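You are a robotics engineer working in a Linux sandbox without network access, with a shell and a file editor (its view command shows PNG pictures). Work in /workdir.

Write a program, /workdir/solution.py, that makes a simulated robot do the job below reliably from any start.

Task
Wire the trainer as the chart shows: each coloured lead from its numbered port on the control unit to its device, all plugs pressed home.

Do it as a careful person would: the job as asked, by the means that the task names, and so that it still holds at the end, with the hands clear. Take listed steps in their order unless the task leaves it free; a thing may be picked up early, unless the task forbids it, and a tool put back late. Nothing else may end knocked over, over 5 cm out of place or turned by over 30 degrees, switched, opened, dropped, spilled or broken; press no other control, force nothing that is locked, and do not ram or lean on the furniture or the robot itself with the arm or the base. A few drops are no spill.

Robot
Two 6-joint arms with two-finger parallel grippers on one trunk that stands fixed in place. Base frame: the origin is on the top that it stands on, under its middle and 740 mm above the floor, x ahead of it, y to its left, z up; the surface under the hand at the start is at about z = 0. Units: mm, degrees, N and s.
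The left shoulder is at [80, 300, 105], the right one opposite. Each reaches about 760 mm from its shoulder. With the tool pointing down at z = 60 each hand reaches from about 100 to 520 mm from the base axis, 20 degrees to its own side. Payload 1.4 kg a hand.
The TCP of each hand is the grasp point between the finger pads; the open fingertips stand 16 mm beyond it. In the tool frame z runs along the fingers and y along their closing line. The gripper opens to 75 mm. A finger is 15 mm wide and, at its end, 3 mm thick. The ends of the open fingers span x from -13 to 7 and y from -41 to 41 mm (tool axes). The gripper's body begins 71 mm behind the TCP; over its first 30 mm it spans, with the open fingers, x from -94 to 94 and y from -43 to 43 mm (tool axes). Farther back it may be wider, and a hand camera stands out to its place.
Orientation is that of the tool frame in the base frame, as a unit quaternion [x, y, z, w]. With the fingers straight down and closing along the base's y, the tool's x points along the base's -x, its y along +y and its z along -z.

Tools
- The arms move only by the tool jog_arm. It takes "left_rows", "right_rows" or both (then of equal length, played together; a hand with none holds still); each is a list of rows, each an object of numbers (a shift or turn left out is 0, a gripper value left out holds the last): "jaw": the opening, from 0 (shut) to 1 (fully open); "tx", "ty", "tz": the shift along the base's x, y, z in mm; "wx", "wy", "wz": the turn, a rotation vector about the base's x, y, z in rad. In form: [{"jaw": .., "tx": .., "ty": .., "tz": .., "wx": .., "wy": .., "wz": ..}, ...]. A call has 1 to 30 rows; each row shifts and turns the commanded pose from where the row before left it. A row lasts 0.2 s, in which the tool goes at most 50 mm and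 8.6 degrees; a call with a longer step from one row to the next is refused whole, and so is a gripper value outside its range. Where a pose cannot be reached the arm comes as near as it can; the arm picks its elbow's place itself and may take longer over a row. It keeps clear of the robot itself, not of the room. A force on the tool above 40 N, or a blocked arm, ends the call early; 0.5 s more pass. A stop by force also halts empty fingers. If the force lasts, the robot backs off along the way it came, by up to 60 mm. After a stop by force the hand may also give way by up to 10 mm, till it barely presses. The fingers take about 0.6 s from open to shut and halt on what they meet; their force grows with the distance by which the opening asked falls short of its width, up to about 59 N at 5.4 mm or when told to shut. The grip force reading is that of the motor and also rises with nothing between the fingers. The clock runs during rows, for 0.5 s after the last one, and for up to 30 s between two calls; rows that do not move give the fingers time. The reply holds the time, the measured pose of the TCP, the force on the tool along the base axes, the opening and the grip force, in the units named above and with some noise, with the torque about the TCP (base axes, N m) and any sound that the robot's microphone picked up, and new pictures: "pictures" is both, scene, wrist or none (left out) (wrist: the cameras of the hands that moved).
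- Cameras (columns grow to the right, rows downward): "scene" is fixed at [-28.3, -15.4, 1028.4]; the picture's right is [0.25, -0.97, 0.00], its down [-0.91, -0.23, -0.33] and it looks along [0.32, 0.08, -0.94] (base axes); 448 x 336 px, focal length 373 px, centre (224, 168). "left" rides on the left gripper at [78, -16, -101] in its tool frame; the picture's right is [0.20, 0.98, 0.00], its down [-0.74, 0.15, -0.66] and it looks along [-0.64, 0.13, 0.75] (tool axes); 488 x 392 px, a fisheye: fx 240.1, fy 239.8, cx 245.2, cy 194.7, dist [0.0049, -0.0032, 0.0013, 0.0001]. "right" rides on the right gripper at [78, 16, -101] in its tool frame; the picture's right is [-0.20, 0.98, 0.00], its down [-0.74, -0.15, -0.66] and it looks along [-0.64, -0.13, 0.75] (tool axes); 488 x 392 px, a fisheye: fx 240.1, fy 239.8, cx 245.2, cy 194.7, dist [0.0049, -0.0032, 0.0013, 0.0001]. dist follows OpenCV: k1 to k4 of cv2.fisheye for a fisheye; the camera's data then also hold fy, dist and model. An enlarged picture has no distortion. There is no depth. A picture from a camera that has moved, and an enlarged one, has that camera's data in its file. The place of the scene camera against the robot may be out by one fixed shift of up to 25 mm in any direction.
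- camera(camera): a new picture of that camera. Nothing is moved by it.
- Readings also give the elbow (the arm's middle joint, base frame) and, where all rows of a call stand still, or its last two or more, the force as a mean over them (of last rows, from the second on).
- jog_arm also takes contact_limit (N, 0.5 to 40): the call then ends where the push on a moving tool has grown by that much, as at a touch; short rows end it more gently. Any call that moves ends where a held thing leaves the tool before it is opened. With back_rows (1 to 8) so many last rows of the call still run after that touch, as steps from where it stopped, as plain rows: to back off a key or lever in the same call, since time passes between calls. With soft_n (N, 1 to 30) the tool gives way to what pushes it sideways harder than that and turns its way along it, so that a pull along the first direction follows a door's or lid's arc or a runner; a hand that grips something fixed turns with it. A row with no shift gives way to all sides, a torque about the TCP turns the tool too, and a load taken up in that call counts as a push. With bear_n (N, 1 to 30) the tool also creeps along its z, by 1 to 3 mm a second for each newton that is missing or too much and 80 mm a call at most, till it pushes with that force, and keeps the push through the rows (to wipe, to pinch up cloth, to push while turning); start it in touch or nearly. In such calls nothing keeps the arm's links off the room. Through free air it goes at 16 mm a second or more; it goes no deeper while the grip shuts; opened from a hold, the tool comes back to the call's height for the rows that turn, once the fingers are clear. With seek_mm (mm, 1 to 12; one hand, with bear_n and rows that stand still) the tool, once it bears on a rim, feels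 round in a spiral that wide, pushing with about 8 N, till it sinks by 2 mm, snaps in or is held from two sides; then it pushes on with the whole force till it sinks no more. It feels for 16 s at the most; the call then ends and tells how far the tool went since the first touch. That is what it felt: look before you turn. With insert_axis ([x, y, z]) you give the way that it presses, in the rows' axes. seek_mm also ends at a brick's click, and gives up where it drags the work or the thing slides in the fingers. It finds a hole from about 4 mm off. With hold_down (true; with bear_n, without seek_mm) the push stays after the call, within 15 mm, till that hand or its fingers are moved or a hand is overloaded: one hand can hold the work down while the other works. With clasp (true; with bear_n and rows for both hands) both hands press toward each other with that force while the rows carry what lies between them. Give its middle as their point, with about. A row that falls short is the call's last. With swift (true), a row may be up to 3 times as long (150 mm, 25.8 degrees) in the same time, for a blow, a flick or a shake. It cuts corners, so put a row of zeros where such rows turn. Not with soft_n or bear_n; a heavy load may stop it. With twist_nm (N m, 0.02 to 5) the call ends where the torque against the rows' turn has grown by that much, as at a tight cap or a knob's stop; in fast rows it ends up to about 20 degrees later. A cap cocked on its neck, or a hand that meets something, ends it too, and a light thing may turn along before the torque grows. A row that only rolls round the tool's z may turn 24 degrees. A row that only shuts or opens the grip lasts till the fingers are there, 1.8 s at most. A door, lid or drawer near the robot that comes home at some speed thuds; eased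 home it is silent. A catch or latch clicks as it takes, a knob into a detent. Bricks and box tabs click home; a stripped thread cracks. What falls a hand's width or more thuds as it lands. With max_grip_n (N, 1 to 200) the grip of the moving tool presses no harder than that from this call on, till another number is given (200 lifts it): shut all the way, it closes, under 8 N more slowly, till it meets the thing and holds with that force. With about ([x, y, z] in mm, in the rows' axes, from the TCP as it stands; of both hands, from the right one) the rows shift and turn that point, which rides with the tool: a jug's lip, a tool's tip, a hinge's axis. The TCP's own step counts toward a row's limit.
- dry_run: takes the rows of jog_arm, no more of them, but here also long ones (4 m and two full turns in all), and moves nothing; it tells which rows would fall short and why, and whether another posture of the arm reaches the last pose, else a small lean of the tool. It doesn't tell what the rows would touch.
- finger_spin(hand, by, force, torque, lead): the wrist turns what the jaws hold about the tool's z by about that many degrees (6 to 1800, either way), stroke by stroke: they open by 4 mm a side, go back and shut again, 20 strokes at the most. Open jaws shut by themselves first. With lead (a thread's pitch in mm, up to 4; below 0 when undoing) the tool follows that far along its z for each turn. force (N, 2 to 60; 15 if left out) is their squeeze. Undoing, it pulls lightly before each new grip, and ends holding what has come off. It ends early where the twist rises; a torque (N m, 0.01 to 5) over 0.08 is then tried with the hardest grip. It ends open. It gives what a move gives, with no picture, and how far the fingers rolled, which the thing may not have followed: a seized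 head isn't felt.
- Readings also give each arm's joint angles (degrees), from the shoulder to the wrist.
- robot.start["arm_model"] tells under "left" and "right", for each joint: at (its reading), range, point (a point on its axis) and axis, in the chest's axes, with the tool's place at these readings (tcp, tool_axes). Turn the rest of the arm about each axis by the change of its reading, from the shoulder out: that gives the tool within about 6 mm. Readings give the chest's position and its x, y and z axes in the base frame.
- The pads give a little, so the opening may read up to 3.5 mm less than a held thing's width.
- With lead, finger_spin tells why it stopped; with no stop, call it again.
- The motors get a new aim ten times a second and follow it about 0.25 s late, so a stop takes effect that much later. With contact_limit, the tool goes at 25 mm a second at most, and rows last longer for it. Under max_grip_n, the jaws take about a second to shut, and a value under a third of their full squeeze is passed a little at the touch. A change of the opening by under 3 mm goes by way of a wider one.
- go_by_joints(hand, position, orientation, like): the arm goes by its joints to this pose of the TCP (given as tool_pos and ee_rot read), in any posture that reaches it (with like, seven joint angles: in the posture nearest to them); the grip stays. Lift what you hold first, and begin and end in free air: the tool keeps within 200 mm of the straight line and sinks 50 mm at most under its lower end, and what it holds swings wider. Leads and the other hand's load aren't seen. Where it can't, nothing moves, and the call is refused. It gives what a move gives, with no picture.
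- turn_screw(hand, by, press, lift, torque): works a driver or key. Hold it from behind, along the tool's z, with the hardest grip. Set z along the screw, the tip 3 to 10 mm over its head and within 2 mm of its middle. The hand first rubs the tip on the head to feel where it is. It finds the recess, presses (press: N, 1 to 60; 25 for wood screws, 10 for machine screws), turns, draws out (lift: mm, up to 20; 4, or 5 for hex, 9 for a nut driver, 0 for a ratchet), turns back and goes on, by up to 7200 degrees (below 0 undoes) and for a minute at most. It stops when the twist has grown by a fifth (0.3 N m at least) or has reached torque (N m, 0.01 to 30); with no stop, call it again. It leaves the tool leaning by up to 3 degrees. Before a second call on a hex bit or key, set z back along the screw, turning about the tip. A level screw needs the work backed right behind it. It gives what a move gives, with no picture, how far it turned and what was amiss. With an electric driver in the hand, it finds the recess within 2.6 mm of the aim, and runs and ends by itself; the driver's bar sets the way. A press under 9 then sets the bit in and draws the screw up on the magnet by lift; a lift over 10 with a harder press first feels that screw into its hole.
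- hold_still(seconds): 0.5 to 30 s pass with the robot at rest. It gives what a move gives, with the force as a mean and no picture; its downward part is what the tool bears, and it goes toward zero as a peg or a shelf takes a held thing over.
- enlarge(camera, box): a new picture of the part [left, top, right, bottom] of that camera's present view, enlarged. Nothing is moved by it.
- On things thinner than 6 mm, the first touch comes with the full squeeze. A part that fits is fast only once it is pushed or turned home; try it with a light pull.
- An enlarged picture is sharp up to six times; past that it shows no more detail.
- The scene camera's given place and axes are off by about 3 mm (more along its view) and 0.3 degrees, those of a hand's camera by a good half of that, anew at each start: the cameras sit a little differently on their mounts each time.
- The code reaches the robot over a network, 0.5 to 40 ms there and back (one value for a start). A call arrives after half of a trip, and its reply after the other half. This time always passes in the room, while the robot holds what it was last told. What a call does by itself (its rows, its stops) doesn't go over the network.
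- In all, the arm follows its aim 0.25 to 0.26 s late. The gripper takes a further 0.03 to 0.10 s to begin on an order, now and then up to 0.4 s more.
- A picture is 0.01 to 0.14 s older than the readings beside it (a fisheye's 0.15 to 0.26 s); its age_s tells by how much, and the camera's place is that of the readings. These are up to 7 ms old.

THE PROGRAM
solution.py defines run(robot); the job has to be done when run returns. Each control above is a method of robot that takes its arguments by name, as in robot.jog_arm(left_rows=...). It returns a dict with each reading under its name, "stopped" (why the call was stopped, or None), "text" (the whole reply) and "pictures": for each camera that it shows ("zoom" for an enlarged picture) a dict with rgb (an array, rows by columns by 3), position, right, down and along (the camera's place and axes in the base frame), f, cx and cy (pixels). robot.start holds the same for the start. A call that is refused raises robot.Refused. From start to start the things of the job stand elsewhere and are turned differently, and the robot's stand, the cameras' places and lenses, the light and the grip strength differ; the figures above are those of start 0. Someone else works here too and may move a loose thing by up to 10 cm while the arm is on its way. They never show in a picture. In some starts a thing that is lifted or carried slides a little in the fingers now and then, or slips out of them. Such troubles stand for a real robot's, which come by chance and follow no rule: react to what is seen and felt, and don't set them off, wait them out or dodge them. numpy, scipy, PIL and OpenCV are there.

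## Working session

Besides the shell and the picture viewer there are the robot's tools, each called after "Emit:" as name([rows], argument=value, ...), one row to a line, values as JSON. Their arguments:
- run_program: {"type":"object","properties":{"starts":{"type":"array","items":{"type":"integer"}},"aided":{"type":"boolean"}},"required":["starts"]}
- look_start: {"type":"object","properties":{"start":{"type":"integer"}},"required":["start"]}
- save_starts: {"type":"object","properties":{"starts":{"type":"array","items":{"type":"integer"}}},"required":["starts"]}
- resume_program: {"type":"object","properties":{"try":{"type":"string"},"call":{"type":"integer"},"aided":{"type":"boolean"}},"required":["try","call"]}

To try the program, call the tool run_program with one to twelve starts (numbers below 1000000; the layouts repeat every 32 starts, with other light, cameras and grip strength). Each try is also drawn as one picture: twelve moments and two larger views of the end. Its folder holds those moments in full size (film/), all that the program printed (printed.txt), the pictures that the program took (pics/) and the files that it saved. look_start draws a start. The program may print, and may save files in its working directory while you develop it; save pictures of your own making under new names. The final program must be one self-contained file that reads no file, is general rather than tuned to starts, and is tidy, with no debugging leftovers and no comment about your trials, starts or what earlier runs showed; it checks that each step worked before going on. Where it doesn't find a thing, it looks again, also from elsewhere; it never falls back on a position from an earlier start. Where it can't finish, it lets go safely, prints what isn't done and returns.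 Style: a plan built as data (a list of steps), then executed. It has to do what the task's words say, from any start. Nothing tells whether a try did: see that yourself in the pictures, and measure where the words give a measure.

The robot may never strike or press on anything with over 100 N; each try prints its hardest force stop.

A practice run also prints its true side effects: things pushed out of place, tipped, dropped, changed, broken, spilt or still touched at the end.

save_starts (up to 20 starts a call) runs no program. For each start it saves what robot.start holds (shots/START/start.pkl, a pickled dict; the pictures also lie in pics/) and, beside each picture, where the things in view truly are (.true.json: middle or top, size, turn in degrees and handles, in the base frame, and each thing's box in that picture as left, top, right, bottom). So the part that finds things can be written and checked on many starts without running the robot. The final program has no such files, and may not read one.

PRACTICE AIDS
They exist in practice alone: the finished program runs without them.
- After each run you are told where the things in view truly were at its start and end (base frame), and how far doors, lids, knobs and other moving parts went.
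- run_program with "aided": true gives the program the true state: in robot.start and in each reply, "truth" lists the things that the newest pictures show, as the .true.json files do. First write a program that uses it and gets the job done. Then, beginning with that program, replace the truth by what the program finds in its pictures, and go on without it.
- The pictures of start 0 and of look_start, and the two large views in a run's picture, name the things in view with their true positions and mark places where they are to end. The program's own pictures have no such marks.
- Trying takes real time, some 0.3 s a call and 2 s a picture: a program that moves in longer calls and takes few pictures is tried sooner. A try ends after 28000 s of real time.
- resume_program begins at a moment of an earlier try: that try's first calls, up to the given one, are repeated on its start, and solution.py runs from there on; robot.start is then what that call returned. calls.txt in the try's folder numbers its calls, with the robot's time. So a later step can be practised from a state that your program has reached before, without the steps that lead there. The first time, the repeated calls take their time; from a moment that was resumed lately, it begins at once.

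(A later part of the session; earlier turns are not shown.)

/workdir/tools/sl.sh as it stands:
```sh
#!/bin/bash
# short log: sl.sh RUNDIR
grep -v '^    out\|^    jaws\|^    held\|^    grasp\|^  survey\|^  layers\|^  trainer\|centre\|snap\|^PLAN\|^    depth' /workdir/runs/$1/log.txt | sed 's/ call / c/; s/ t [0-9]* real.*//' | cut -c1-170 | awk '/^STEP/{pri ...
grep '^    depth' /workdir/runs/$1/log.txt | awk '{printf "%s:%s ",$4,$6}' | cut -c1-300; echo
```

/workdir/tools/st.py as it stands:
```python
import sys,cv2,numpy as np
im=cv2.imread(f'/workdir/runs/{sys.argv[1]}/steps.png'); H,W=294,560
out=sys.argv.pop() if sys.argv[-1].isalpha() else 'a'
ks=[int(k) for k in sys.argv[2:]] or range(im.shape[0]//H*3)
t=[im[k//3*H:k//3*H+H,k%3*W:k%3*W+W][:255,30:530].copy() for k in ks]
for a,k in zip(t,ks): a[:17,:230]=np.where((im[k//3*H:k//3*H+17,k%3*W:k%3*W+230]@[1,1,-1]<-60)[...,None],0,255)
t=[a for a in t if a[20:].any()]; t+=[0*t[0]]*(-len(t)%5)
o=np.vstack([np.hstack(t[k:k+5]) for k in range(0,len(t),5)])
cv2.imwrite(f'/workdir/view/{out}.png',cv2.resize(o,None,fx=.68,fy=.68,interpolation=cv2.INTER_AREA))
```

Emit:
run_program(starts=[98,102,103,105,106,107,111,112,113,115,118,119])

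```text
start 98: the program ran to its end; ended at 1178 s after 1080 calls; force stops 0; side effects: none; picture: runs/052_start98/film.png
truly, at the start (base frame, mm): red patch lead middle [275.0, 126.0, 3.0]; red plug middle [397.0, 152.0, 8.0], turned -97.0 degrees; red plug middle [388.0, 73.0, 8.0], turned -97.0 degrees; yellow patch lead middle [299.0, -137.0, 3.0]; yellow plug middle [422.0, -118.0, 8.0], turned -100.0 degrees; yellow plug middle [408.0, -197.0, 8.0], turned -100.0 degrees; blue patch lead middle [335.0, 273.0, 3.0]; blue plug middle [450.0, 319.0, 8.0], turned -87.0 degrees; blue plug middle [455.0, 239.0, 8.0], turned -87.0 degrees; green patch lead middle [320.0, -24.0, 3.0]; green plug middle [437.0, 19.0, 8.0], turned -88.0 degrees; green plug middle [440.0, -61.0, 8.0], turned -88.0 degrees; yellow block middle [455.0, -465.0, 13.0], turned -69.0 degrees; red block middle [355.0, -475.0, 13.0], turned -99.0 degrees; upper arm link middle [442.0, -627.0, 162.0], turned to 0.0 degrees (shut 0.0, open 90.0); arm turret middle [442.0, -627.0, 61.0], turned to -0.0 degrees (shut -30.0, open 90.0)
truly, at the end (base frame, mm): red patch lead middle [378.0, -6.0, 18.0]; red plug middle [480.0, 114.0, 34.0], turned -90.0 degrees; red plug middle [480.0, -130.0, 34.0], turned -90.0 degrees; yellow patch lead middle [382.0, 195.0, 15.0]; yellow plug middle [480.0, 325.0, 34.0], turned -90.0 degrees; yellow plug middle [480.0, 68.0, 34.0], turned -90.0 degrees; blue patch lead middle [382.0, -105.0, 15.0]; blue plug middle [480.0, 22.0, 34.0], turned -90.0 degrees; blue plug middle [480.0, -235.0, 34.0], turned -90.0 degrees; green patch lead middle [379.0, 99.0, 14.0]; green plug middle [480.0, 220.0, 34.0], turned -89.0 degrees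; green plug middle [480.0, -24.0, 34.0], turned -90.0 degrees; red block middle [355.0, -475.0, 13.0], turned -99.0 degrees; upper arm link middle [442.0, -627.0, 162.0], turned to 0.0 degrees (shut 0.0, open 90.0); yellow block middle [455.0, -465.0, 13.0], turned -69.0 degrees; arm turret middle [442.0, -627.0, 61.0], turned to -0.0 degrees (shut -30.0, open 90.0)
truly, parts that move: upper arm link turns from 0 (shut) to 90 (open) degrees: 0 at the start, 0 to 0 on the way, 0 at the end; arm turret turns from -30 (shut) to 90 (open) degrees: -0 at the start, -0 to -0 on the way, -0 at the end; forearm link turns from 0 (shut) to 90 (open) degrees: -0 at the start, -0 to -0 on the way, -0 at the end; suction wrist turns from 0 (shut) to 120 (open) degrees: 0 at the start, 0 to 0 on the way, 0 at the end
All leads are wired as the chart shows.
steps 21 pics 566

start 102: the program ran to its end; ended at 1006 s after 923 calls; force stops 0; side effects: none; picture: runs/052_start102/film.png
truly, at the start (base frame, mm): red patch lead middle [318.0, 120.0, 3.0]; red plug middle [427.0, 169.0, 8.0], turned -78.0 degrees; red plug middle [443.0, 91.0, 8.0], turned -78.0 degrees; yellow patch lead middle [245.0, -191.0, 3.0]; yellow plug middle [355.0, -132.0, 8.0], turned -80.0 degrees; yellow plug middle [368.0, -210.0, 8.0], turned -80.0 degrees; blue patch lead middle [242.0, 334.0, 3.0]; blue plug middle [349.0, 399.0, 8.0], turned -77.0 degrees; blue plug middle [366.0, 321.0, 8.0], turned -77.0 degrees; green patch lead middle [253.0, 36.0, 3.0]; green plug middle [371.0, 74.0, 8.0], turned -91.0 degrees; green plug middle [370.0, -6.0, 8.0], turned -91.0 degrees; yellow block middle [455.0, -415.0, 13.0], turned -69.0 degrees; red block middle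 [355.0, -425.0, 13.0], turned -99.0 degrees; upper arm link middle [442.0, -577.0, 162.0], turned to 0.0 degrees (shut 0.0, open 90.0); arm turret middle [442.0, -577.0, 61.0], turned to -0.0 degrees (shut -30.0, open 90.0)
truly, at the end (base frame, mm): red patch lead middle [379.0, 48.0, 15.0]; red plug middle [480.0, 164.0, 34.0], turned -90.0 degrees; red plug middle [480.0, -80.0, 34.0], turned -90.0 degrees; yellow patch lead middle [382.0, 245.0, 16.0]; yellow plug middle [480.0, 375.0, 34.0], turned -90.0 degrees; yellow plug middle [480.0, 118.0, 34.0], turned -90.0 degrees; blue patch lead middle [382.0, -55.0, 16.0]; blue plug middle [480.0, 72.0, 34.0], turned -90.0 degrees; blue plug middle [480.0, -185.0, 34.0], turned -90.0 degrees; green patch lead middle [379.0, 149.0, 15.0]; green plug middle [480.0, 270.0, 34.0], turned -90.0 degrees; green plug middle [480.0, 26.0, 34.0], turned -90.0 degrees; red block middle [355.0, -425.0, 13.0], turned -99.0 degrees; forearm link middle [443.0, -578.0, 267.0], turned to -0.0 degrees (shut 0.0, open 90.0); upper arm link middle [442.0, -577.0, 162.0], turned to 0.0 degrees (shut 0.0, open 90.0); arm turret middle [442.0, -577.0, 61.0], turned to -0.0 degrees (shut -30.0, open 90.0)
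truly, parts that move: upper arm link turns from 0 (shut) to 90 (open) degrees: 0 at the start, 0 to 0 on the way, 0 at the end; arm turret turns from -30 (shut) to 90 (open) degrees: -0 at the start, -0 to -0 on the way, -0 at the end; forearm link turns from 0 (shut) to 90 (open) degrees: -0 at the start, -0 to -0 on the way, -0 at the end; suction wrist turns from 0 (shut) to 120 (open) degrees: 0 at the start, 0 to 0 on the way, 0 at the end
All leads are wired as the chart shows.
steps 17 pics 485

start 103: the program ran to its end; ended at 1069 s after 981 calls; force stops 0; side effects: none; picture: runs/052_start103/film.png
truly, at the start (base frame, mm): red patch lead middle [294.0, 116.0, 3.0]; red plug middle [409.0, 166.0, 8.0], turned -85.0 degrees; red plug middle [415.0, 86.0, 8.0], turned -85.0 degrees; yellow patch lead middle [231.0, -223.0, 3.0]; yellow plug middle [351.0, -191.0, 8.0], turned -94.0 degrees; yellow plug middle [346.0, -270.0, 8.0], turned -94.0 degrees; blue patch lead middle [212.0, 192.0, 3.0]; blue plug middle [303.0, 278.0, 8.0], turned -65.0 degrees; blue plug middle [336.0, 205.0, 8.0], turned -65.0 degrees; green patch lead middle [279.0, -74.0, 3.0]; green plug middle [392.0, -20.0, 8.0], turned -83.0 degrees; green plug middle [402.0, -99.0, 8.0], turned -83.0 degrees; yellow block middle [405.0, -515.0, 13.0], turned -69.0 degrees; red block middle [305.0, -525.0, 13.0], turned -99.0 degrees; wiring chart middle [638.0, -7.0, 188.0], turned -90.0 degrees; upper arm link middle [392.0, -677.0, 162.0], turned to 0.0 degrees (shut 0.0, open 90.0)
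truly, at the end (base frame, mm): red patch lead middle [329.0, -56.0, 14.0]; red plug middle [430.0, 64.0, 34.0], turned -90.0 degrees; red plug middle [430.0, -180.0, 34.0], turned -90.0 degrees; yellow patch lead middle [332.0, 145.0, 15.0]; yellow plug middle [430.0, 275.0, 33.0], turned -90.0 degrees; yellow plug middle [430.0, 18.0, 34.0], turned -90.0 degrees; blue patch lead middle [331.0, -156.0, 16.0]; blue plug middle [430.0, -28.0, 34.0], turned -90.0 degrees; blue plug middle [430.0, -285.0, 34.0], turned -90.0 degrees; green patch lead middle [329.0, 46.0, 15.0]; green plug middle [430.0, 170.0, 34.0], turned -90.0 degrees; green plug middle [430.0, -74.0, 34.0], turned -90.0 degrees; red block middle [305.0, -525.0, 13.0], turned -99.0 degrees; forearm link middle [393.0, -678.0, 267.0], turned to -0.0 degrees (shut 0.0, open 90.0); yellow block middle [405.0, -515.0, 13.0], turned -69.0 degrees; upper arm link middle [392.0, -677.0, 162.0], turned to 0.0 degrees (shut 0.0, open 90.0)
truly, parts that move: upper arm link turns from 0 (shut) to 90 (open) degrees: 0 at the start, 0 to 0 on the way, 0 at the end; arm turret turns from -30 (shut) to 90 (open) degrees: -0 at the start, -0 to -0 on the way, -0 at the end; forearm link turns from 0 (shut) to 90 (open) degrees: -0 at the start, -0 to -0 on the way, -0 at the end
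All leads are wired as the chart shows.
steps 19 pics 510

start 105: the program ran to its end; ended at 1063 s after 972 calls; force stops 0; side effects: none; picture: runs/052_start105/film.png
truly, at the start (base frame, mm): red patch lead middle [249.0, 110.0, 3.0]; red plug middle [361.0, 165.0, 8.0], turned -82.0 degrees; red plug middle [372.0, 85.0, 8.0], turned -82.0 degrees; yellow patch lead middle [152.0, 4.0, 3.0]; yellow plug middle [276.0, -1.0, 8.0], turned -111.0 degrees; yellow plug middle [247.0, -75.0, 8.0], turned -111.0 degrees; blue patch lead middle [209.0, 376.0, 3.0]; blue plug middle [333.0, 363.0, 8.0], turned -115.0 degrees; blue plug middle [300.0, 290.0, 8.0], turned -115.0 degrees; green patch lead middle [270.0, -44.0, 9.0]; green plug middle [383.0, -1.0, 8.0], turned -87.0 degrees; green plug middle [388.0, -80.0, 8.0], turned -86.0 degrees; yellow block middle [405.0, -415.0, 13.0], turned -69.0 degrees; red block middle [305.0, -425.0, 13.0], turned -99.0 degrees; wiring chart middle [628.0, 129.0, 188.0], turned -91.0 degrees; upper arm link middle [392.0, -577.0, 162.0], turned to 0.0 degrees (shut 0.0, open 90.0)
truly, at the end (base frame, mm): red patch lead middle [329.0, 44.0, 13.0]; red plug middle [430.0, 164.0, 34.0], turned -90.0 degrees; red plug middle [430.0, -80.0, 34.0], turned -90.0 degrees; yellow patch lead middle [332.0, 245.0, 15.0]; yellow plug middle [430.0, 375.0, 34.0], turned -90.0 degrees; yellow plug middle [430.0, 118.0, 34.0], turned -90.0 degrees; blue patch lead middle [331.0, -56.0, 15.0]; blue plug middle [430.0, 72.0, 34.0], turned -90.0 degrees; blue plug middle [430.0, -185.0, 34.0], turned -90.0 degrees; green patch lead middle [328.0, 146.0, 17.0]; green plug middle [430.0, 270.0,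 34.0], turned -90.0 degrees; green plug middle [430.0, 26.0, 34.0], turned -90.0 degrees; forearm link middle [393.0, -578.0, 267.0], turned to -0.0 degrees (shut 0.0, open 90.0); upper arm link middle [392.0, -577.0, 162.0], turned to 0.0 degrees (shut 0.0, open 90.0); red block middle [305.0, -425.0, 13.0], turned -99.0 degrees; arm turret middle [392.0, -577.0, 61.0], turned to -0.0 degrees (shut -30.0, open 90.0)
truly, parts that move: upper arm link turns from 0 (shut) to 90 (open) degrees: 0 at the start, 0 to 0 on the way, 0 at the end; arm turret turns from -30 (shut) to 90 (open) degrees: -0 at the start, -0 to -0 on the way, -0 at the end; forearm link turns from 0 (shut) to 90 (open) degrees: -0 at the start, -0 to -0 on the way, -0 at the end; suction wrist turns from 0 (shut) to 120 (open) degrees: 0 at the start, 0 to 0 on the way, 0 at the end
All leads are wired as the chart shows.
steps 18 pics 515

start 106: the program ran to its end; ended at 1082 s after 974 calls; force stops 0; side effects: none; picture: runs/052_start106/film.png
truly, at the start (base frame, mm): red patch lead middle [187.0, 39.0, 3.0]; red plug middle [316.0, 83.0, 8.0], turned -77.0 degrees; red plug middle [290.0, 14.0, 8.0], turned -78.0 degrees; yellow patch lead middle [288.0, -165.0, 3.0]; yellow plug middle [412.0, -183.0, 8.0], turned -117.0 degrees; yellow plug middle [376.0, -254.0, 8.0], turned -117.0 degrees; blue patch lead middle [204.0, 258.0, 3.0]; blue plug middle [327.0, 236.0, 8.0], turned -119.0 degrees; blue plug middle [289.0, 166.0, 8.0], turned -119.0 degrees; green patch lead middle [221.0, -64.0, 3.0]; green plug middle [341.0, -38.0, 8.0], turned -92.0 degrees; green plug middle [337.0, -105.0, 8.0], turned -93.0 degrees; yellow block middle [405.0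, -515.0, 13.0], turned -69.0 degrees; red block middle [305.0, -525.0, 13.0], turned -99.0 degrees; wiring chart middle [626.0, -12.0, 188.0], turned -91.0 degrees; upper arm link middle [392.0, -677.0, 162.0], turned to 0.0 degrees (shut 0.0, open 90.0)
truly, at the end (base frame, mm): red patch lead middle [329.0, -56.0, 15.0]; red plug middle [430.0, 64.0, 34.0], turned -90.0 degrees; red plug middle [430.0, -180.0, 34.0], turned -90.0 degrees; yellow patch lead middle [332.0, 145.0, 16.0]; yellow plug middle [430.0, 275.0, 33.0], turned -90.0 degrees; yellow plug middle [430.0, 18.0, 34.0], turned -90.0 degrees; blue patch lead middle [331.0, -155.0, 16.0]; blue plug middle [430.0, -28.0, 34.0], turned -89.0 degrees; blue plug middle [430.0, -284.0, 34.0], turned -92.0 degrees; green patch lead middle [329.0, 49.0, 14.0]; green plug middle [430.0, 170.0, 34.0], turned -90.0 degrees; green plug middle [430.0, -74.0, 34.0], turned -90.0 degrees; red block middle [305.0, -525.0, 13.0], turned -99.0 degrees; forearm link middle [393.0, -678.0, 267.0], turned to -0.0 degrees (shut 0.0, open 90.0); yellow block middle [405.0, -515.0, 13.0], turned -69.0 degrees; upper arm link middle [392.0, -677.0, 162.0], turned to 0.0 degrees (shut 0.0, open 90.0)
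truly, parts that move: upper arm link turns from 0 (shut) to 90 (open) degrees: 0 at the start, 0 to 0 on the way, 0 at the end; arm turret turns from -30 (shut) to 90 (open) degrees: -0 at the start, -0 to -0 on the way, -0 at the end; forearm link turns from 0 (shut) to 90 (open) degrees: -0 at the start, -0 to -0 on the way, -0 at the end
All leads are wired as the chart shows.
steps 19 pics 508

start 107: the program ran to its end; ended at 1225 s after 1131 calls; force stops 0; side effects: none; picture: runs/052_start107/film.png
truly, at the start (base frame, mm): red patch lead middle [280.0, 29.0, 3.0]; red plug middle [388.0, 92.0, 8.0], turned -78.0 degrees; red plug middle [404.0, 13.0, 8.0], turned -78.0 degrees; yellow patch lead middle [268.0, -273.0, 3.0]; yellow plug middle [389.0, -244.0, 8.0], turned -95.0 degrees; yellow plug middle [382.0, -324.0, 8.0], turned -95.0 degrees; blue patch lead middle [250.0, 261.0, 3.0]; blue plug middle [373.0, 240.0, 8.0], turned -118.0 degrees; blue plug middle [335.0, 169.0, 8.0], turned -118.0 degrees; green patch lead middle [256.0, -71.0, 3.0]; green plug middle [379.0, -50.0, 8.0], turned -99.0 degrees; green plug middle [366.0, -129.0, 8.0], turned -99.0 degrees; yellow block middle [405.0, -515.0, 13.0], turned -69.0 degrees; red block middle [305.0, -525.0, 13.0], turned -99.0 degrees; wiring chart middle [631.0, 11.0, 188.0], turned -90.0 degrees; upper arm link middle [392.0, -677.0, 162.0], turned to 0.0 degrees (shut 0.0, open 90.0)
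truly, at the end (base frame, mm): red patch lead middle [329.0, -56.0, 14.0]; red plug middle [430.0, 64.0, 34.0], turned -90.0 degrees; red plug middle [430.0, -180.0, 34.0], turned -90.0 degrees; yellow patch lead middle [332.0, 145.0, 15.0]; yellow plug middle [430.0, 275.0, 34.0], turned -90.0 degrees; yellow plug middle [430.0, 18.0, 34.0], turned -90.0 degrees; blue patch lead middle [331.0, -155.0, 15.0]; blue plug middle [430.0, -28.0, 34.0], turned -90.0 degrees; blue plug middle [430.0, -285.0, 34.0], turned -90.0 degrees; green patch lead middle [328.0, 45.0, 18.0]; green plug middle [429.0, 170.0, 34.0], turned -89.0 degrees; green plug middle [430.0, -74.0, 34.0], turned -90.0 degrees; red block middle [305.0, -525.0, 13.0], turned -99.0 degrees; forearm link middle [393.0, -678.0, 267.0], turned to -0.0 degrees (shut 0.0, open 90.0); yellow block middle [405.0, -515.0, 13.0], turned -69.0 degrees; upper arm link middle [392.0, -677.0, 162.0], turned to 0.0 degrees (shut 0.0, open 90.0)
truly, parts that move: upper arm link turns from 0 (shut) to 90 (open) degrees: 0 at the start, 0 to 0 on the way, 0 at the end; arm turret turns from -30 (shut) to 90 (open) degrees: -0 at the start, -0 to -0 on the way, -0 at the end; forearm link turns from 0 (shut) to 90 (open) degrees: -0 at the start, -0 to -0 on the way, -0 at the end; suction wrist turns from 0 (shut) to 120 (open) degrees: 0 at the start, 0 to 0 on the way, 0 at the end
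All leads are wired as the chart shows.
steps 22 pics 595

start 111: the program ran to its end; ended at 1360 s after 1245 calls; force stops 0; side effects: none; picture: runs/052_start111/film.png
truly, at the start (base frame, mm): red patch lead middle [343.0, 11.0, 3.0]; red plug middle [462.0, 47.0, 8.0], turned -92.0 degrees; red plug middle [460.0, -33.0, 8.0], turned -92.0 degrees; yellow patch lead middle [337.0, -450.0, 3.0]; yellow plug middle [441.0, -382.0, 8.0], turned -76.0 degrees; yellow plug middle [461.0, -459.0, 8.0], turned -76.0 degrees; blue patch lead middle [251.0, 201.0, 3.0]; blue plug middle [375.0, 202.0, 8.0], turned -108.0 degrees; blue plug middle [350.0, 126.0, 8.0], turned -108.0 degrees; green patch lead middle [307.0, -191.0, 3.0]; green plug middle [401.0, -110.0, 8.0], turned -68.0 degrees; green plug middle [432.0, -184.0, 8.0], turned -68.0 degrees; yellow block middle [455.0, -615.0, 13.0], turned -69.0 degrees; red block middle [355.0, -625.0, 13.0], turned -99.0 degrees; wiring chart middle [674.0, -46.0, 188.0], turned -91.0 degrees
truly, at the end (base frame, mm): red patch lead middle [379.0, -156.0, 13.0]; red plug middle [480.0, -36.0, 34.0], turned -90.0 degrees; red plug middle [480.0, -280.0, 34.0], turned -90.0 degrees; yellow patch lead middle [381.0, 45.0, 15.0]; yellow plug middle [480.0, 175.0, 34.0], turned -90.0 degrees; yellow plug middle [479.0, -82.0, 34.0], turned -91.0 degrees; blue patch lead middle [381.0, -257.0, 17.0]; blue plug middle [480.0, -128.0, 34.0], turned -146.0 degrees; blue plug middle [480.0, -385.0, 34.0], turned -90.0 degrees; green patch lead middle [379.0, -55.0, 16.0]; green plug middle [480.0, 70.0, 34.0], turned -89.0 degrees; green plug middle [480.0, -174.0, 34.0], turned -90.0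 degrees; red block middle [355.0, -625.0, 13.0], turned -99.0 degrees; yellow block middle [455.0, -615.0, 13.0], turned -69.0 degrees; forearm link middle [443.0, -778.0, 267.0], turned to -0.0 degrees (shut 0.0, open 90.0); suction wrist middle [441.0, -775.0, 338.0], turned to 0.0 degrees (shut 0.0, open 120.0)
truly, parts that move: forearm link turns from 0 (shut) to 90 (open) degrees: -0 at the start, -0 to -0 on the way, -0 at the end; upper arm link turns from 0 (shut) to 90 (open) degrees: 0 at the start, 0 to 0 on the way, 0 at the end; arm turret turns from -30 (shut) to 90 (open) degrees: -0 at the start, -0 to -0 on the way, -0 at the end; suction wrist turns from 0 (shut) to 120 (open) degrees: 0 at the start, 0 to 0 on the way, 0 at the end
Trying anew: the pin does not find socket COLOUR.
Trying anew: the pin does not find socket COLOUR.
All leads are wired as the chart shows.
steps 22 pics 662

start 112: the program ran to its end; ended at 1477 s after 1351 calls; force stops 0; side effects: none; picture: runs/052_start112/film.png
truly, at the start (base frame, mm): red patch lead middle [285.0, 39.0, 3.0]; red plug middle [368.0, 132.0, 8.0], turned -60.0 degrees; red plug middle [407.0, 62.0, 8.0], turned -60.0 degrees; yellow patch lead middle [164.0, -156.0, 3.0]; yellow plug middle [283.0, -191.0, 8.0], turned -125.0 degrees; yellow plug middle [237.0, -256.0, 8.0], turned -125.0 degrees; blue patch lead middle [156.0, 118.0, 3.0]; blue plug middle [264.0, 181.0, 8.0], turned -78.0 degrees; blue plug middle [280.0, 102.0, 8.0], turned -78.0 degrees; green patch lead middle [269.0, -86.0, 3.0]; green plug middle [385.0, -40.0, 8.0], turned -87.0 degrees; green plug middle [389.0, -120.0, 8.0], turned -87.0 degrees; yellow block middle [405.0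, -515.0, 13.0], turned -69.0 degrees; red block middle [305.0, -525.0, 13.0], turned -99.0 degrees; wiring chart middle [624.0, -49.0, 188.0], turned -89.0 degrees; upper arm link middle [392.0, -677.0, 162.0], turned to 0.0 degrees (shut 0.0, open 90.0)
truly, at the end (base frame, mm): red patch lead middle [328.0, -59.0, 16.0]; red plug middle [430.0, 64.0, 34.0], turned -90.0 degrees; red plug middle [430.0, -180.0, 34.0], turned -90.0 degrees; yellow patch lead middle [331.0, 145.0, 16.0]; yellow plug middle [430.0, 275.0, 34.0], turned -89.0 degrees; yellow plug middle [430.0, 18.0, 34.0], turned -91.0 degrees; blue patch lead middle [293.0, -76.0, 14.0]; blue plug middle [430.0, -28.0, 34.0], turned -90.0 degrees; blue plug middle [367.0, -124.0, 14.0], turned -21.0 degrees; green patch lead middle [331.0, 43.0, 15.0]; green plug middle [428.0, 170.0, 34.0], turned -89.0 degrees; green plug middle [430.0, -74.0, 34.0], turned -90.0 degrees; red block middle [305.0, -525.0, 13.0], turned -99.0 degrees; yellow block middle [405.0, -515.0, 13.0], turned -69.0 degrees; forearm link middle [393.0, -678.0, 267.0], turned to -0.0 degrees (shut 0.0, open 90.0); upper arm link middle [392.0, -677.0, 162.0], turned to 0.0 degrees (shut 0.0, open 90.0)
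truly, parts that move: upper arm link turns from 0 (shut) to 90 (open) degrees: 0 at the start, 0 to 0 on the way, 0 at the end; arm turret turns from -30 (shut) to 90 (open) degrees: -0 at the start, -0 to -0 on the way, -0 at the end; forearm link turns from 0 (shut) to 90 (open) degrees: -0 at the start, -0 to -0 on the way, -0 at the end
Trying anew: another lead lies in the way of the blue plug.
Trying anew: another lead has come between the fingers with the blue plug.
Trying anew: another lead lies in the way of the blue plug.
Trying anew: the left arm was stopped: stopped in row 5 (left hand): the held thing left the tool; the commanded pose is now the measured one.
Trying anew: another lead lies in the way of the blue plug.
Trying anew: another lead has come between the fingers with the blue plug.
Trying anew: another lead lies in the way of the blue plug.
Trying anew: another lead lies in the way of the blue plug.
Trying anew: another lead has come between the fingers with the blue plug.
Trying anew: the hand does not get over the blue plug.
Trying anew: the hand does not get over the blue plug.
Trying anew: the blue plug is not where it was seen.
Trying anew: the hand does not get over the blue plug.
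Trying anew: the hand does not get over the blue plug.
Trying anew: the hand does not get over the blue plug.
Trying anew: the blue plug is not where it was seen.
Stopped: dev limit.
Not done: blue lead in socket VALVE
steps 34 pics 755

start 113: the program ran to its end; ended at 1142 s after 1046 calls; force stops 0; side effects: none; picture: runs/052_start113/film.png
truly, at the start (base frame, mm): red patch lead middle [231.0, 71.0, 3.0]; red plug middle [329.0, 147.0, 8.0], turned -71.0 degrees; red plug middle [355.0, 71.0, 8.0], turned -71.0 degrees; yellow patch lead middle [282.0, -291.0, 3.0]; yellow plug middle [364.0, -198.0, 8.0], turned -60.0 degrees; yellow plug middle [404.0, -268.0, 8.0], turned -60.0 degrees; blue patch lead middle [275.0, 173.0, 3.0]; blue plug middle [353.0, 261.0, 8.0], turned -52.0 degrees; blue plug middle [402.0, 198.0, 8.0], turned -52.0 degrees; green patch lead middle [279.0, -52.0, 3.0]; green plug middle [403.0, -43.0, 8.0], turned -104.0 degrees; green plug middle [384.0, -120.0, 8.0], turned -104.0 degrees; yellow block middle [405.0, -515.0, 13.0], turned -69.0 degrees; red block middle [305.0, -525.0, 13.0], turned -99.0 degrees; wiring chart middle [627.0, -25.0, 188.0], turned -89.0 degrees; upper arm link middle [392.0, -677.0, 162.0], turned to 0.0 degrees (shut 0.0, open 90.0)
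truly, at the end (base frame, mm): red patch lead middle [329.0, -56.0, 16.0]; red plug middle [430.0, 64.0, 34.0], turned -90.0 degrees; red plug middle [430.0, -180.0, 34.0], turned -90.0 degrees; yellow patch lead middle [332.0, 145.0, 15.0]; yellow plug middle [430.0, 275.0, 34.0], turned -90.0 degrees; yellow plug middle [430.0, 18.0, 34.0], turned -90.0 degrees; blue patch lead middle [332.0, -149.0, 16.0]; blue plug middle [430.0, -28.0, 34.0], turned -90.0 degrees; blue plug middle [430.0, -285.0, 34.0], turned -90.0 degrees; green patch lead middle [329.0, 49.0, 14.0]; green plug middle [430.0, 170.0, 34.0], turned -90.0 degrees; green plug middle [430.0, -74.0, 34.0], turned -90.0 degrees; red block middle [305.0, -525.0, 13.0], turned -99.0 degrees; yellow block middle [405.0, -515.0, 13.0], turned -69.0 degrees; forearm link middle [393.0, -678.0, 267.0], turned to -0.0 degrees (shut 0.0, open 90.0); upper arm link middle [392.0, -677.0, 162.0], turned to 0.0 degrees (shut 0.0, open 90.0)
truly, parts that move: upper arm link turns from 0 (shut) to 90 (open) degrees: 0 at the start, 0 to 0 on the way, 0 at the end; arm turret turns from -30 (shut) to 90 (open) degrees: -0 at the start, -0 to -0 on the way, -0 at the end; forearm link turns from 0 (shut) to 90 (open) degrees: -0 at the start, -0 to -0 on the way, -0 at the end
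All leads are wired as the chart shows.
steps 20 pics 546

start 115: the program ran to its end; ended at 1060 s after 978 calls; force stops 0; side effects: none; picture: runs/052_start115/film.png
truly, at the start (base frame, mm): red patch lead middle [273.0, 78.0, 4.0]; red plug middle [397.0, 75.0, 8.0], turned -110.0 degrees; red plug middle [371.0, 0.0, 8.0], turned -113.0 degrees; yellow patch lead middle [285.0, -342.0, 3.0]; yellow plug middle [398.0, -290.0, 8.0], turned -84.0 degrees; yellow plug middle [406.0, -370.0, 8.0], turned -84.0 degrees; blue patch lead middle [205.0, 129.0, 3.0]; blue plug middle [285.0, 225.0, 8.0], turned -59.0 degrees; blue plug middle [326.0, 156.0, 8.0], turned -59.0 degrees; green patch lead middle [235.0, -93.0, 3.0]; green plug middle [356.0, -64.0, 8.0], turned -95.0 degrees; green plug middle [349.0, -144.0, 8.0], turned -95.0 degrees; yellow block middle [405.0, -565.0, 13.0], turned -69.0 degrees; red block middle [305.0, -575.0, 13.0], turned -99.0 degrees; wiring chart middle [632.0, -55.0, 188.0], turned -90.0 degrees; upper arm link middle [392.0, -727.0, 162.0], turned to 0.0 degrees (shut 0.0, open 90.0)
truly, at the end (base frame, mm): red patch lead middle [329.0, -106.0, 14.0]; red plug middle [430.0, 14.0, 34.0], turned -90.0 degrees; red plug middle [430.0, -230.0, 34.0], turned -90.0 degrees; yellow patch lead middle [331.0, 97.0, 15.0]; yellow plug middle [430.0, 225.0, 34.0], turned -89.0 degrees; yellow plug middle [430.0, -32.0, 34.0], turned -91.0 degrees; blue patch lead middle [332.0, -204.0, 16.0]; blue plug middle [430.0, -78.0, 34.0], turned -90.0 degrees; blue plug middle [430.0, -335.0, 34.0], turned -90.0 degrees; green patch lead middle [328.0, -3.0, 16.0]; green plug middle [430.0, 120.0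, 34.0], turned -90.0 degrees; green plug middle [430.0, -124.0, 34.0], turned -90.0 degrees; red block middle [305.0, -575.0, 13.0], turned -99.0 degrees; yellow block middle [405.0, -565.0, 13.0], turned -69.0 degrees; forearm link middle [393.0, -728.0, 267.0], turned to -0.0 degrees (shut 0.0, open 90.0); upper arm link middle [392.0, -727.0, 162.0], turned to 0.0 degrees (shut 0.0, open 90.0)
truly, parts that move: upper arm link turns from 0 (shut) to 90 (open) degrees: 0 at the start, 0 to 0 on the way, 0 at the end; forearm link turns from 0 (shut) to 90 (open) degrees: -0 at the start, -0 to -0 on the way, -0 at the end; arm turret turns from -30 (shut) to 90 (open) degrees: -0 at the start, -0 to -0 on the way, -0 at the end
All leads are wired as the chart shows.
steps 18 pics 521

start 118: the program ran to its end; ended at 1136 s after 1022 calls; force stops 0; side effects: none; picture: runs/052_start118/film.png
truly, at the start (base frame, mm): red patch lead middle [216.0, 223.0, 3.0]; red plug middle [340.0, 210.0, 8.0], turned -115.0 degrees; red plug middle [307.0, 137.0, 8.0], turned -115.0 degrees; yellow patch lead middle [168.0, -62.0, 4.0]; yellow plug middle [276.0, 1.0, 8.0], turned -78.0 degrees; yellow plug middle [291.0, -78.0, 8.0], turned -78.0 degrees; blue patch lead middle [280.0, 358.0, 3.0]; blue plug middle [371.0, 442.0, 8.0], turned -66.0 degrees; blue plug middle [404.0, 369.0, 8.0], turned -66.0 degrees; green patch lead middle [297.0, -74.0, 3.0]; green plug middle [415.0, -34.0, 8.0], turned -90.0 degrees; green plug middle [415.0, -114.0, 8.0], turned -90.0 degrees; yellow block middle [405.0, -415.0, 13.0], turned -69.0 degrees; red block middle [305.0, -425.0, 13.0], turned -99.0 degrees; upper arm link middle [392.0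, -577.0, 162.0], turned to 0.0 degrees (shut 0.0, open 90.0); arm turret middle [392.0, -577.0, 61.0], turned to -0.0 degrees (shut -30.0, open 90.0)
truly, at the end (base frame, mm): red patch lead middle [329.0, 44.0, 15.0]; red plug middle [430.0, 164.0, 34.0], turned -90.0 degrees; red plug middle [430.0, -80.0, 34.0], turned -90.0 degrees; yellow patch lead middle [332.0, 245.0, 16.0]; yellow plug middle [430.0, 375.0, 34.0], turned -90.0 degrees; yellow plug middle [430.0, 118.0, 34.0], turned -90.0 degrees; blue patch lead middle [331.0, -55.0, 17.0]; blue plug middle [430.0, 72.0, 34.0], turned -90.0 degrees; blue plug middle [430.0, -185.0, 34.0], turned -90.0 degrees; green patch lead middle [329.0, 147.0, 14.0]; green plug middle [430.0, 270.0, 34.0], turned -90.0 degrees; green plug middle [430.0, 26.0, 34.0], turned -90.0 degrees; forearm link middle [393.0, -578.0, 267.0], turned to -0.0 degrees (shut 0.0, open 90.0); upper arm link middle [392.0, -577.0, 162.0], turned to 0.0 degrees (shut 0.0, open 90.0); red block middle [305.0, -425.0, 13.0], turned -99.0 degrees; arm turret middle [392.0, -577.0, 61.0], turned to -0.0 degrees (shut -30.0, open 90.0)
truly, parts that move: upper arm link turns from 0 (shut) to 90 (open) degrees: 0 at the start, 0 to 0 on the way, 0 at the end; arm turret turns from -30 (shut) to 90 (open) degrees: -0 at the start, -0 to -0 on the way, -0 at the end; forearm link turns from 0 (shut) to 90 (open) degrees: -0 at the start, -0 to -0 on the way, -0 at the end; suction wrist turns from 0 (shut) to 120 (open) degrees: 0 at the start, 0 to 0 on the way, 0 at the end
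All leads are wired as the chart shows.
steps 20 pics 537

start 119: the program ran to its end; ended at 953 s after 871 calls; force stops 0; side effects: none; picture: runs/052_start119/film.png
truly, at the start (base frame, mm): red patch lead middle [195.0, -83.0, 3.0]; red plug middle [314.0, -53.0, 8.0], turned -93.0 degrees; red plug middle [311.0, -133.0, 8.0], turned -98.0 degrees; yellow patch lead middle [204.0, -187.0, 3.0]; yellow plug middle [322.0, -227.0, 8.0], turned -128.0 degrees; yellow plug middle [274.0, -290.0, 8.0], turned -127.0 degrees; blue patch lead middle [262.0, 238.0, 3.0]; blue plug middle [385.0, 254.0, 8.0], turned -102.0 degrees; blue plug middle [369.0, 175.0, 8.0], turned -102.0 degrees; green patch lead middle [278.0, -89.0, 9.0]; green plug middle [398.0, -86.0, 8.0], turned -106.0 degrees; green plug middle [377.0, -163.0, 8.0], turned -106.0 degrees; yellow block middle [405.0, -565.0, 13.0], turned -69.0 degrees; red block middle [305.0, -575.0, 13.0], turned -99.0 degrees; wiring chart middle [631.0, -36.0, 188.0], turned -88.0 degrees; upper arm link middle [392.0, -727.0, 162.0], turned to 0.0 degrees (shut 0.0, open 90.0)
truly, at the end (base frame, mm): red patch lead middle [329.0, -107.0, 14.0]; red plug middle [430.0, 14.0, 34.0], turned -90.0 degrees; red plug middle [430.0, -230.0, 34.0], turned -90.0 degrees; yellow patch lead middle [331.0, 94.0, 16.0]; yellow plug middle [430.0, 225.0, 34.0], turned -90.0 degrees; yellow plug middle [430.0, -32.0, 34.0], turned -90.0 degrees; blue patch lead middle [331.0, -205.0, 15.0]; blue plug middle [430.0, -78.0, 34.0], turned -90.0 degrees; blue plug middle [430.0, -335.0, 33.0], turned -90.0 degrees; green patch lead middle [329.0, 1.0, 18.0]; green plug middle [430.0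, 120.0, 34.0], turned -90.0 degrees; green plug middle [430.0, -124.0, 34.0], turned -90.0 degrees; red block middle [305.0, -575.0, 13.0], turned -99.0 degrees; yellow block middle [405.0, -565.0, 13.0], turned -69.0 degrees; forearm link middle [393.0, -728.0, 267.0], turned to -0.0 degrees (shut 0.0, open 90.0); upper arm link middle [392.0, -727.0, 162.0], turned to 0.0 degrees (shut 0.0, open 90.0)
truly, parts that move: upper arm link turns from 0 (shut) to 90 (open) degrees: 0 at the start, 0 to 0 on the way, 0 at the end; forearm link turns from 0 (shut) to 90 (open) degrees: -0 at the start, -0 to -0 on the way, -0 at the end; arm turret turns from -30 (shut) to 90 (open) degrees: -0 at the start, -0 to -0 on the way, -0 at the end
All leads are wired as the chart shows.
steps 16 pics 462
```

```bash
cd /workdir; cp -r src src_052; bash tools/sl.sh 052_start112 | grep -v cost | cut -c1-250 | head -130
```

```text
 | 1 L:rl(-105,300,0) c40 p30
 | 2 L:rr(-80,220,0) c90 p56
 | 3 L:gCO c135 p78 | 4 R:g4 c193 p108
 | 5 R:yl(-205,20,0) c248 p138
 | 6 L:bl(-105,180,0) c295 p161
 | 7 L:rr(-105,20,0) c337 p182 | 8 L:rl(-80,100,0) c381 p204
 | 9 R:rMO c427 p228 | 10 L:r1 c484 p258
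 | 11 R:yr(-80,-120,0) c537 p286 | 12 L:yl(-80,100,0) c581 p308 | 13 R:y2 c626 p331 | 14 L:yBE c684 p362
 | 15 R:br(-205,-100,0) c742 p392
    IN THE WAY 748 0.16
    BESIDE 748 0.41
    BESIDE 748 0.18
  TROUBLE 748 another lead lies in the way of the blue plug
 | 16 L:br(-80,100,0)(-42, 35, pc763
 | 17 L:br(-205,-100,0) c801 p425
 | 18 L:b3 c847 p448
    BESIDE 852 0.24
    ON BODY 861 0.29
  TROUBLE 868 another lead has come between the fingers with the blue plug
 | 19 R:b3 c884 p466
    IN THE WAY 890 0.11
  TROUBLE 890 another lead lies in the way of the blue plug
 | 20 L:b3 c905 p481
    BESIDE 911 0.50
    ON BODY 920 0.04
   STOP 921 stopped in row 5 (left hand): the held thing left the tool; the commanded pose is now the measured one
  TROUBLE 928 the left arm was stopped: stopped in row 5 (left hand): the held thing left the tool; the commanded pose is now the measured one
 | 21 R:b3 c943 p499
    IN THE WAY 949 0.30
  TROUBLE 949 another lead lies in the way of the blue plug
 | 22 L:b3 c963 p513
    IN THE WAY 969 0.39
    BESIDE 969 0.18
    ON BODY 978 0.44
  TROUBLE 985 another lead has come between the fingers with the blue plug
 | 23 L:bl(-80,100,0)(-42, 35, pc1000
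    IN THE WAY 1006 0.16
  TROUBLE 1006 another lead lies in the way of the blue plug
 | 24 R:bl(-80,100,0)(-42, 35, pc1021
    IN THE WAY 1026 0.17
  TROUBLE 1026 another lead lies in the way of the blue plug
 | 25 R:b3 c1041 p560
    BESIDE 1047 0.28
    ON BODY 1057 0.29
  TROUBLE 1064 another lead has come between the fingers with the blue plug
 | 26 L:b3 c1081 p580
    BESIDE 1086 0.35
 | 27 R:bVA c1139 p610
  TROUBLE 1145 the hand does not get over the blue plug
 | 28 R:bVA c1160 p625
  TROUBLE 1166 the hand does not get over the blue plug
 | 29 R:br(-155,-240,0)(-42, 0, pc1181
  TROUBLE 1190 the blue plug is not where it was seen
 | 30 L:br(-80,-120,0) c1205 p657 | 31 R:bVA c1249 p679
  TROUBLE 1255 the hand does not get over the blue plug
 | 32 L:br(-180,-140,0) c1273 p697
  TROUBLE 1279 the hand does not get over the blue plug
 | 33 L:br(-180,-140,0) c1297 p715
  TROUBLE 1303 the hand does not get over the blue plug
 | 34 R:bVA c1320 p732
  TROUBLE 1336 the blue plug is not where it was seen
END calls 1351 t 1475.5 pics 755 real 2113
```

```bash
cd /workdir; python3 tools/st.py 052_start112 0 1 2 3 4 5 6 7 8 9 10 11 12 13 14 15 16 17 18 19 20 21 22 23 24 25 26 27
```

```text
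(no output)
```

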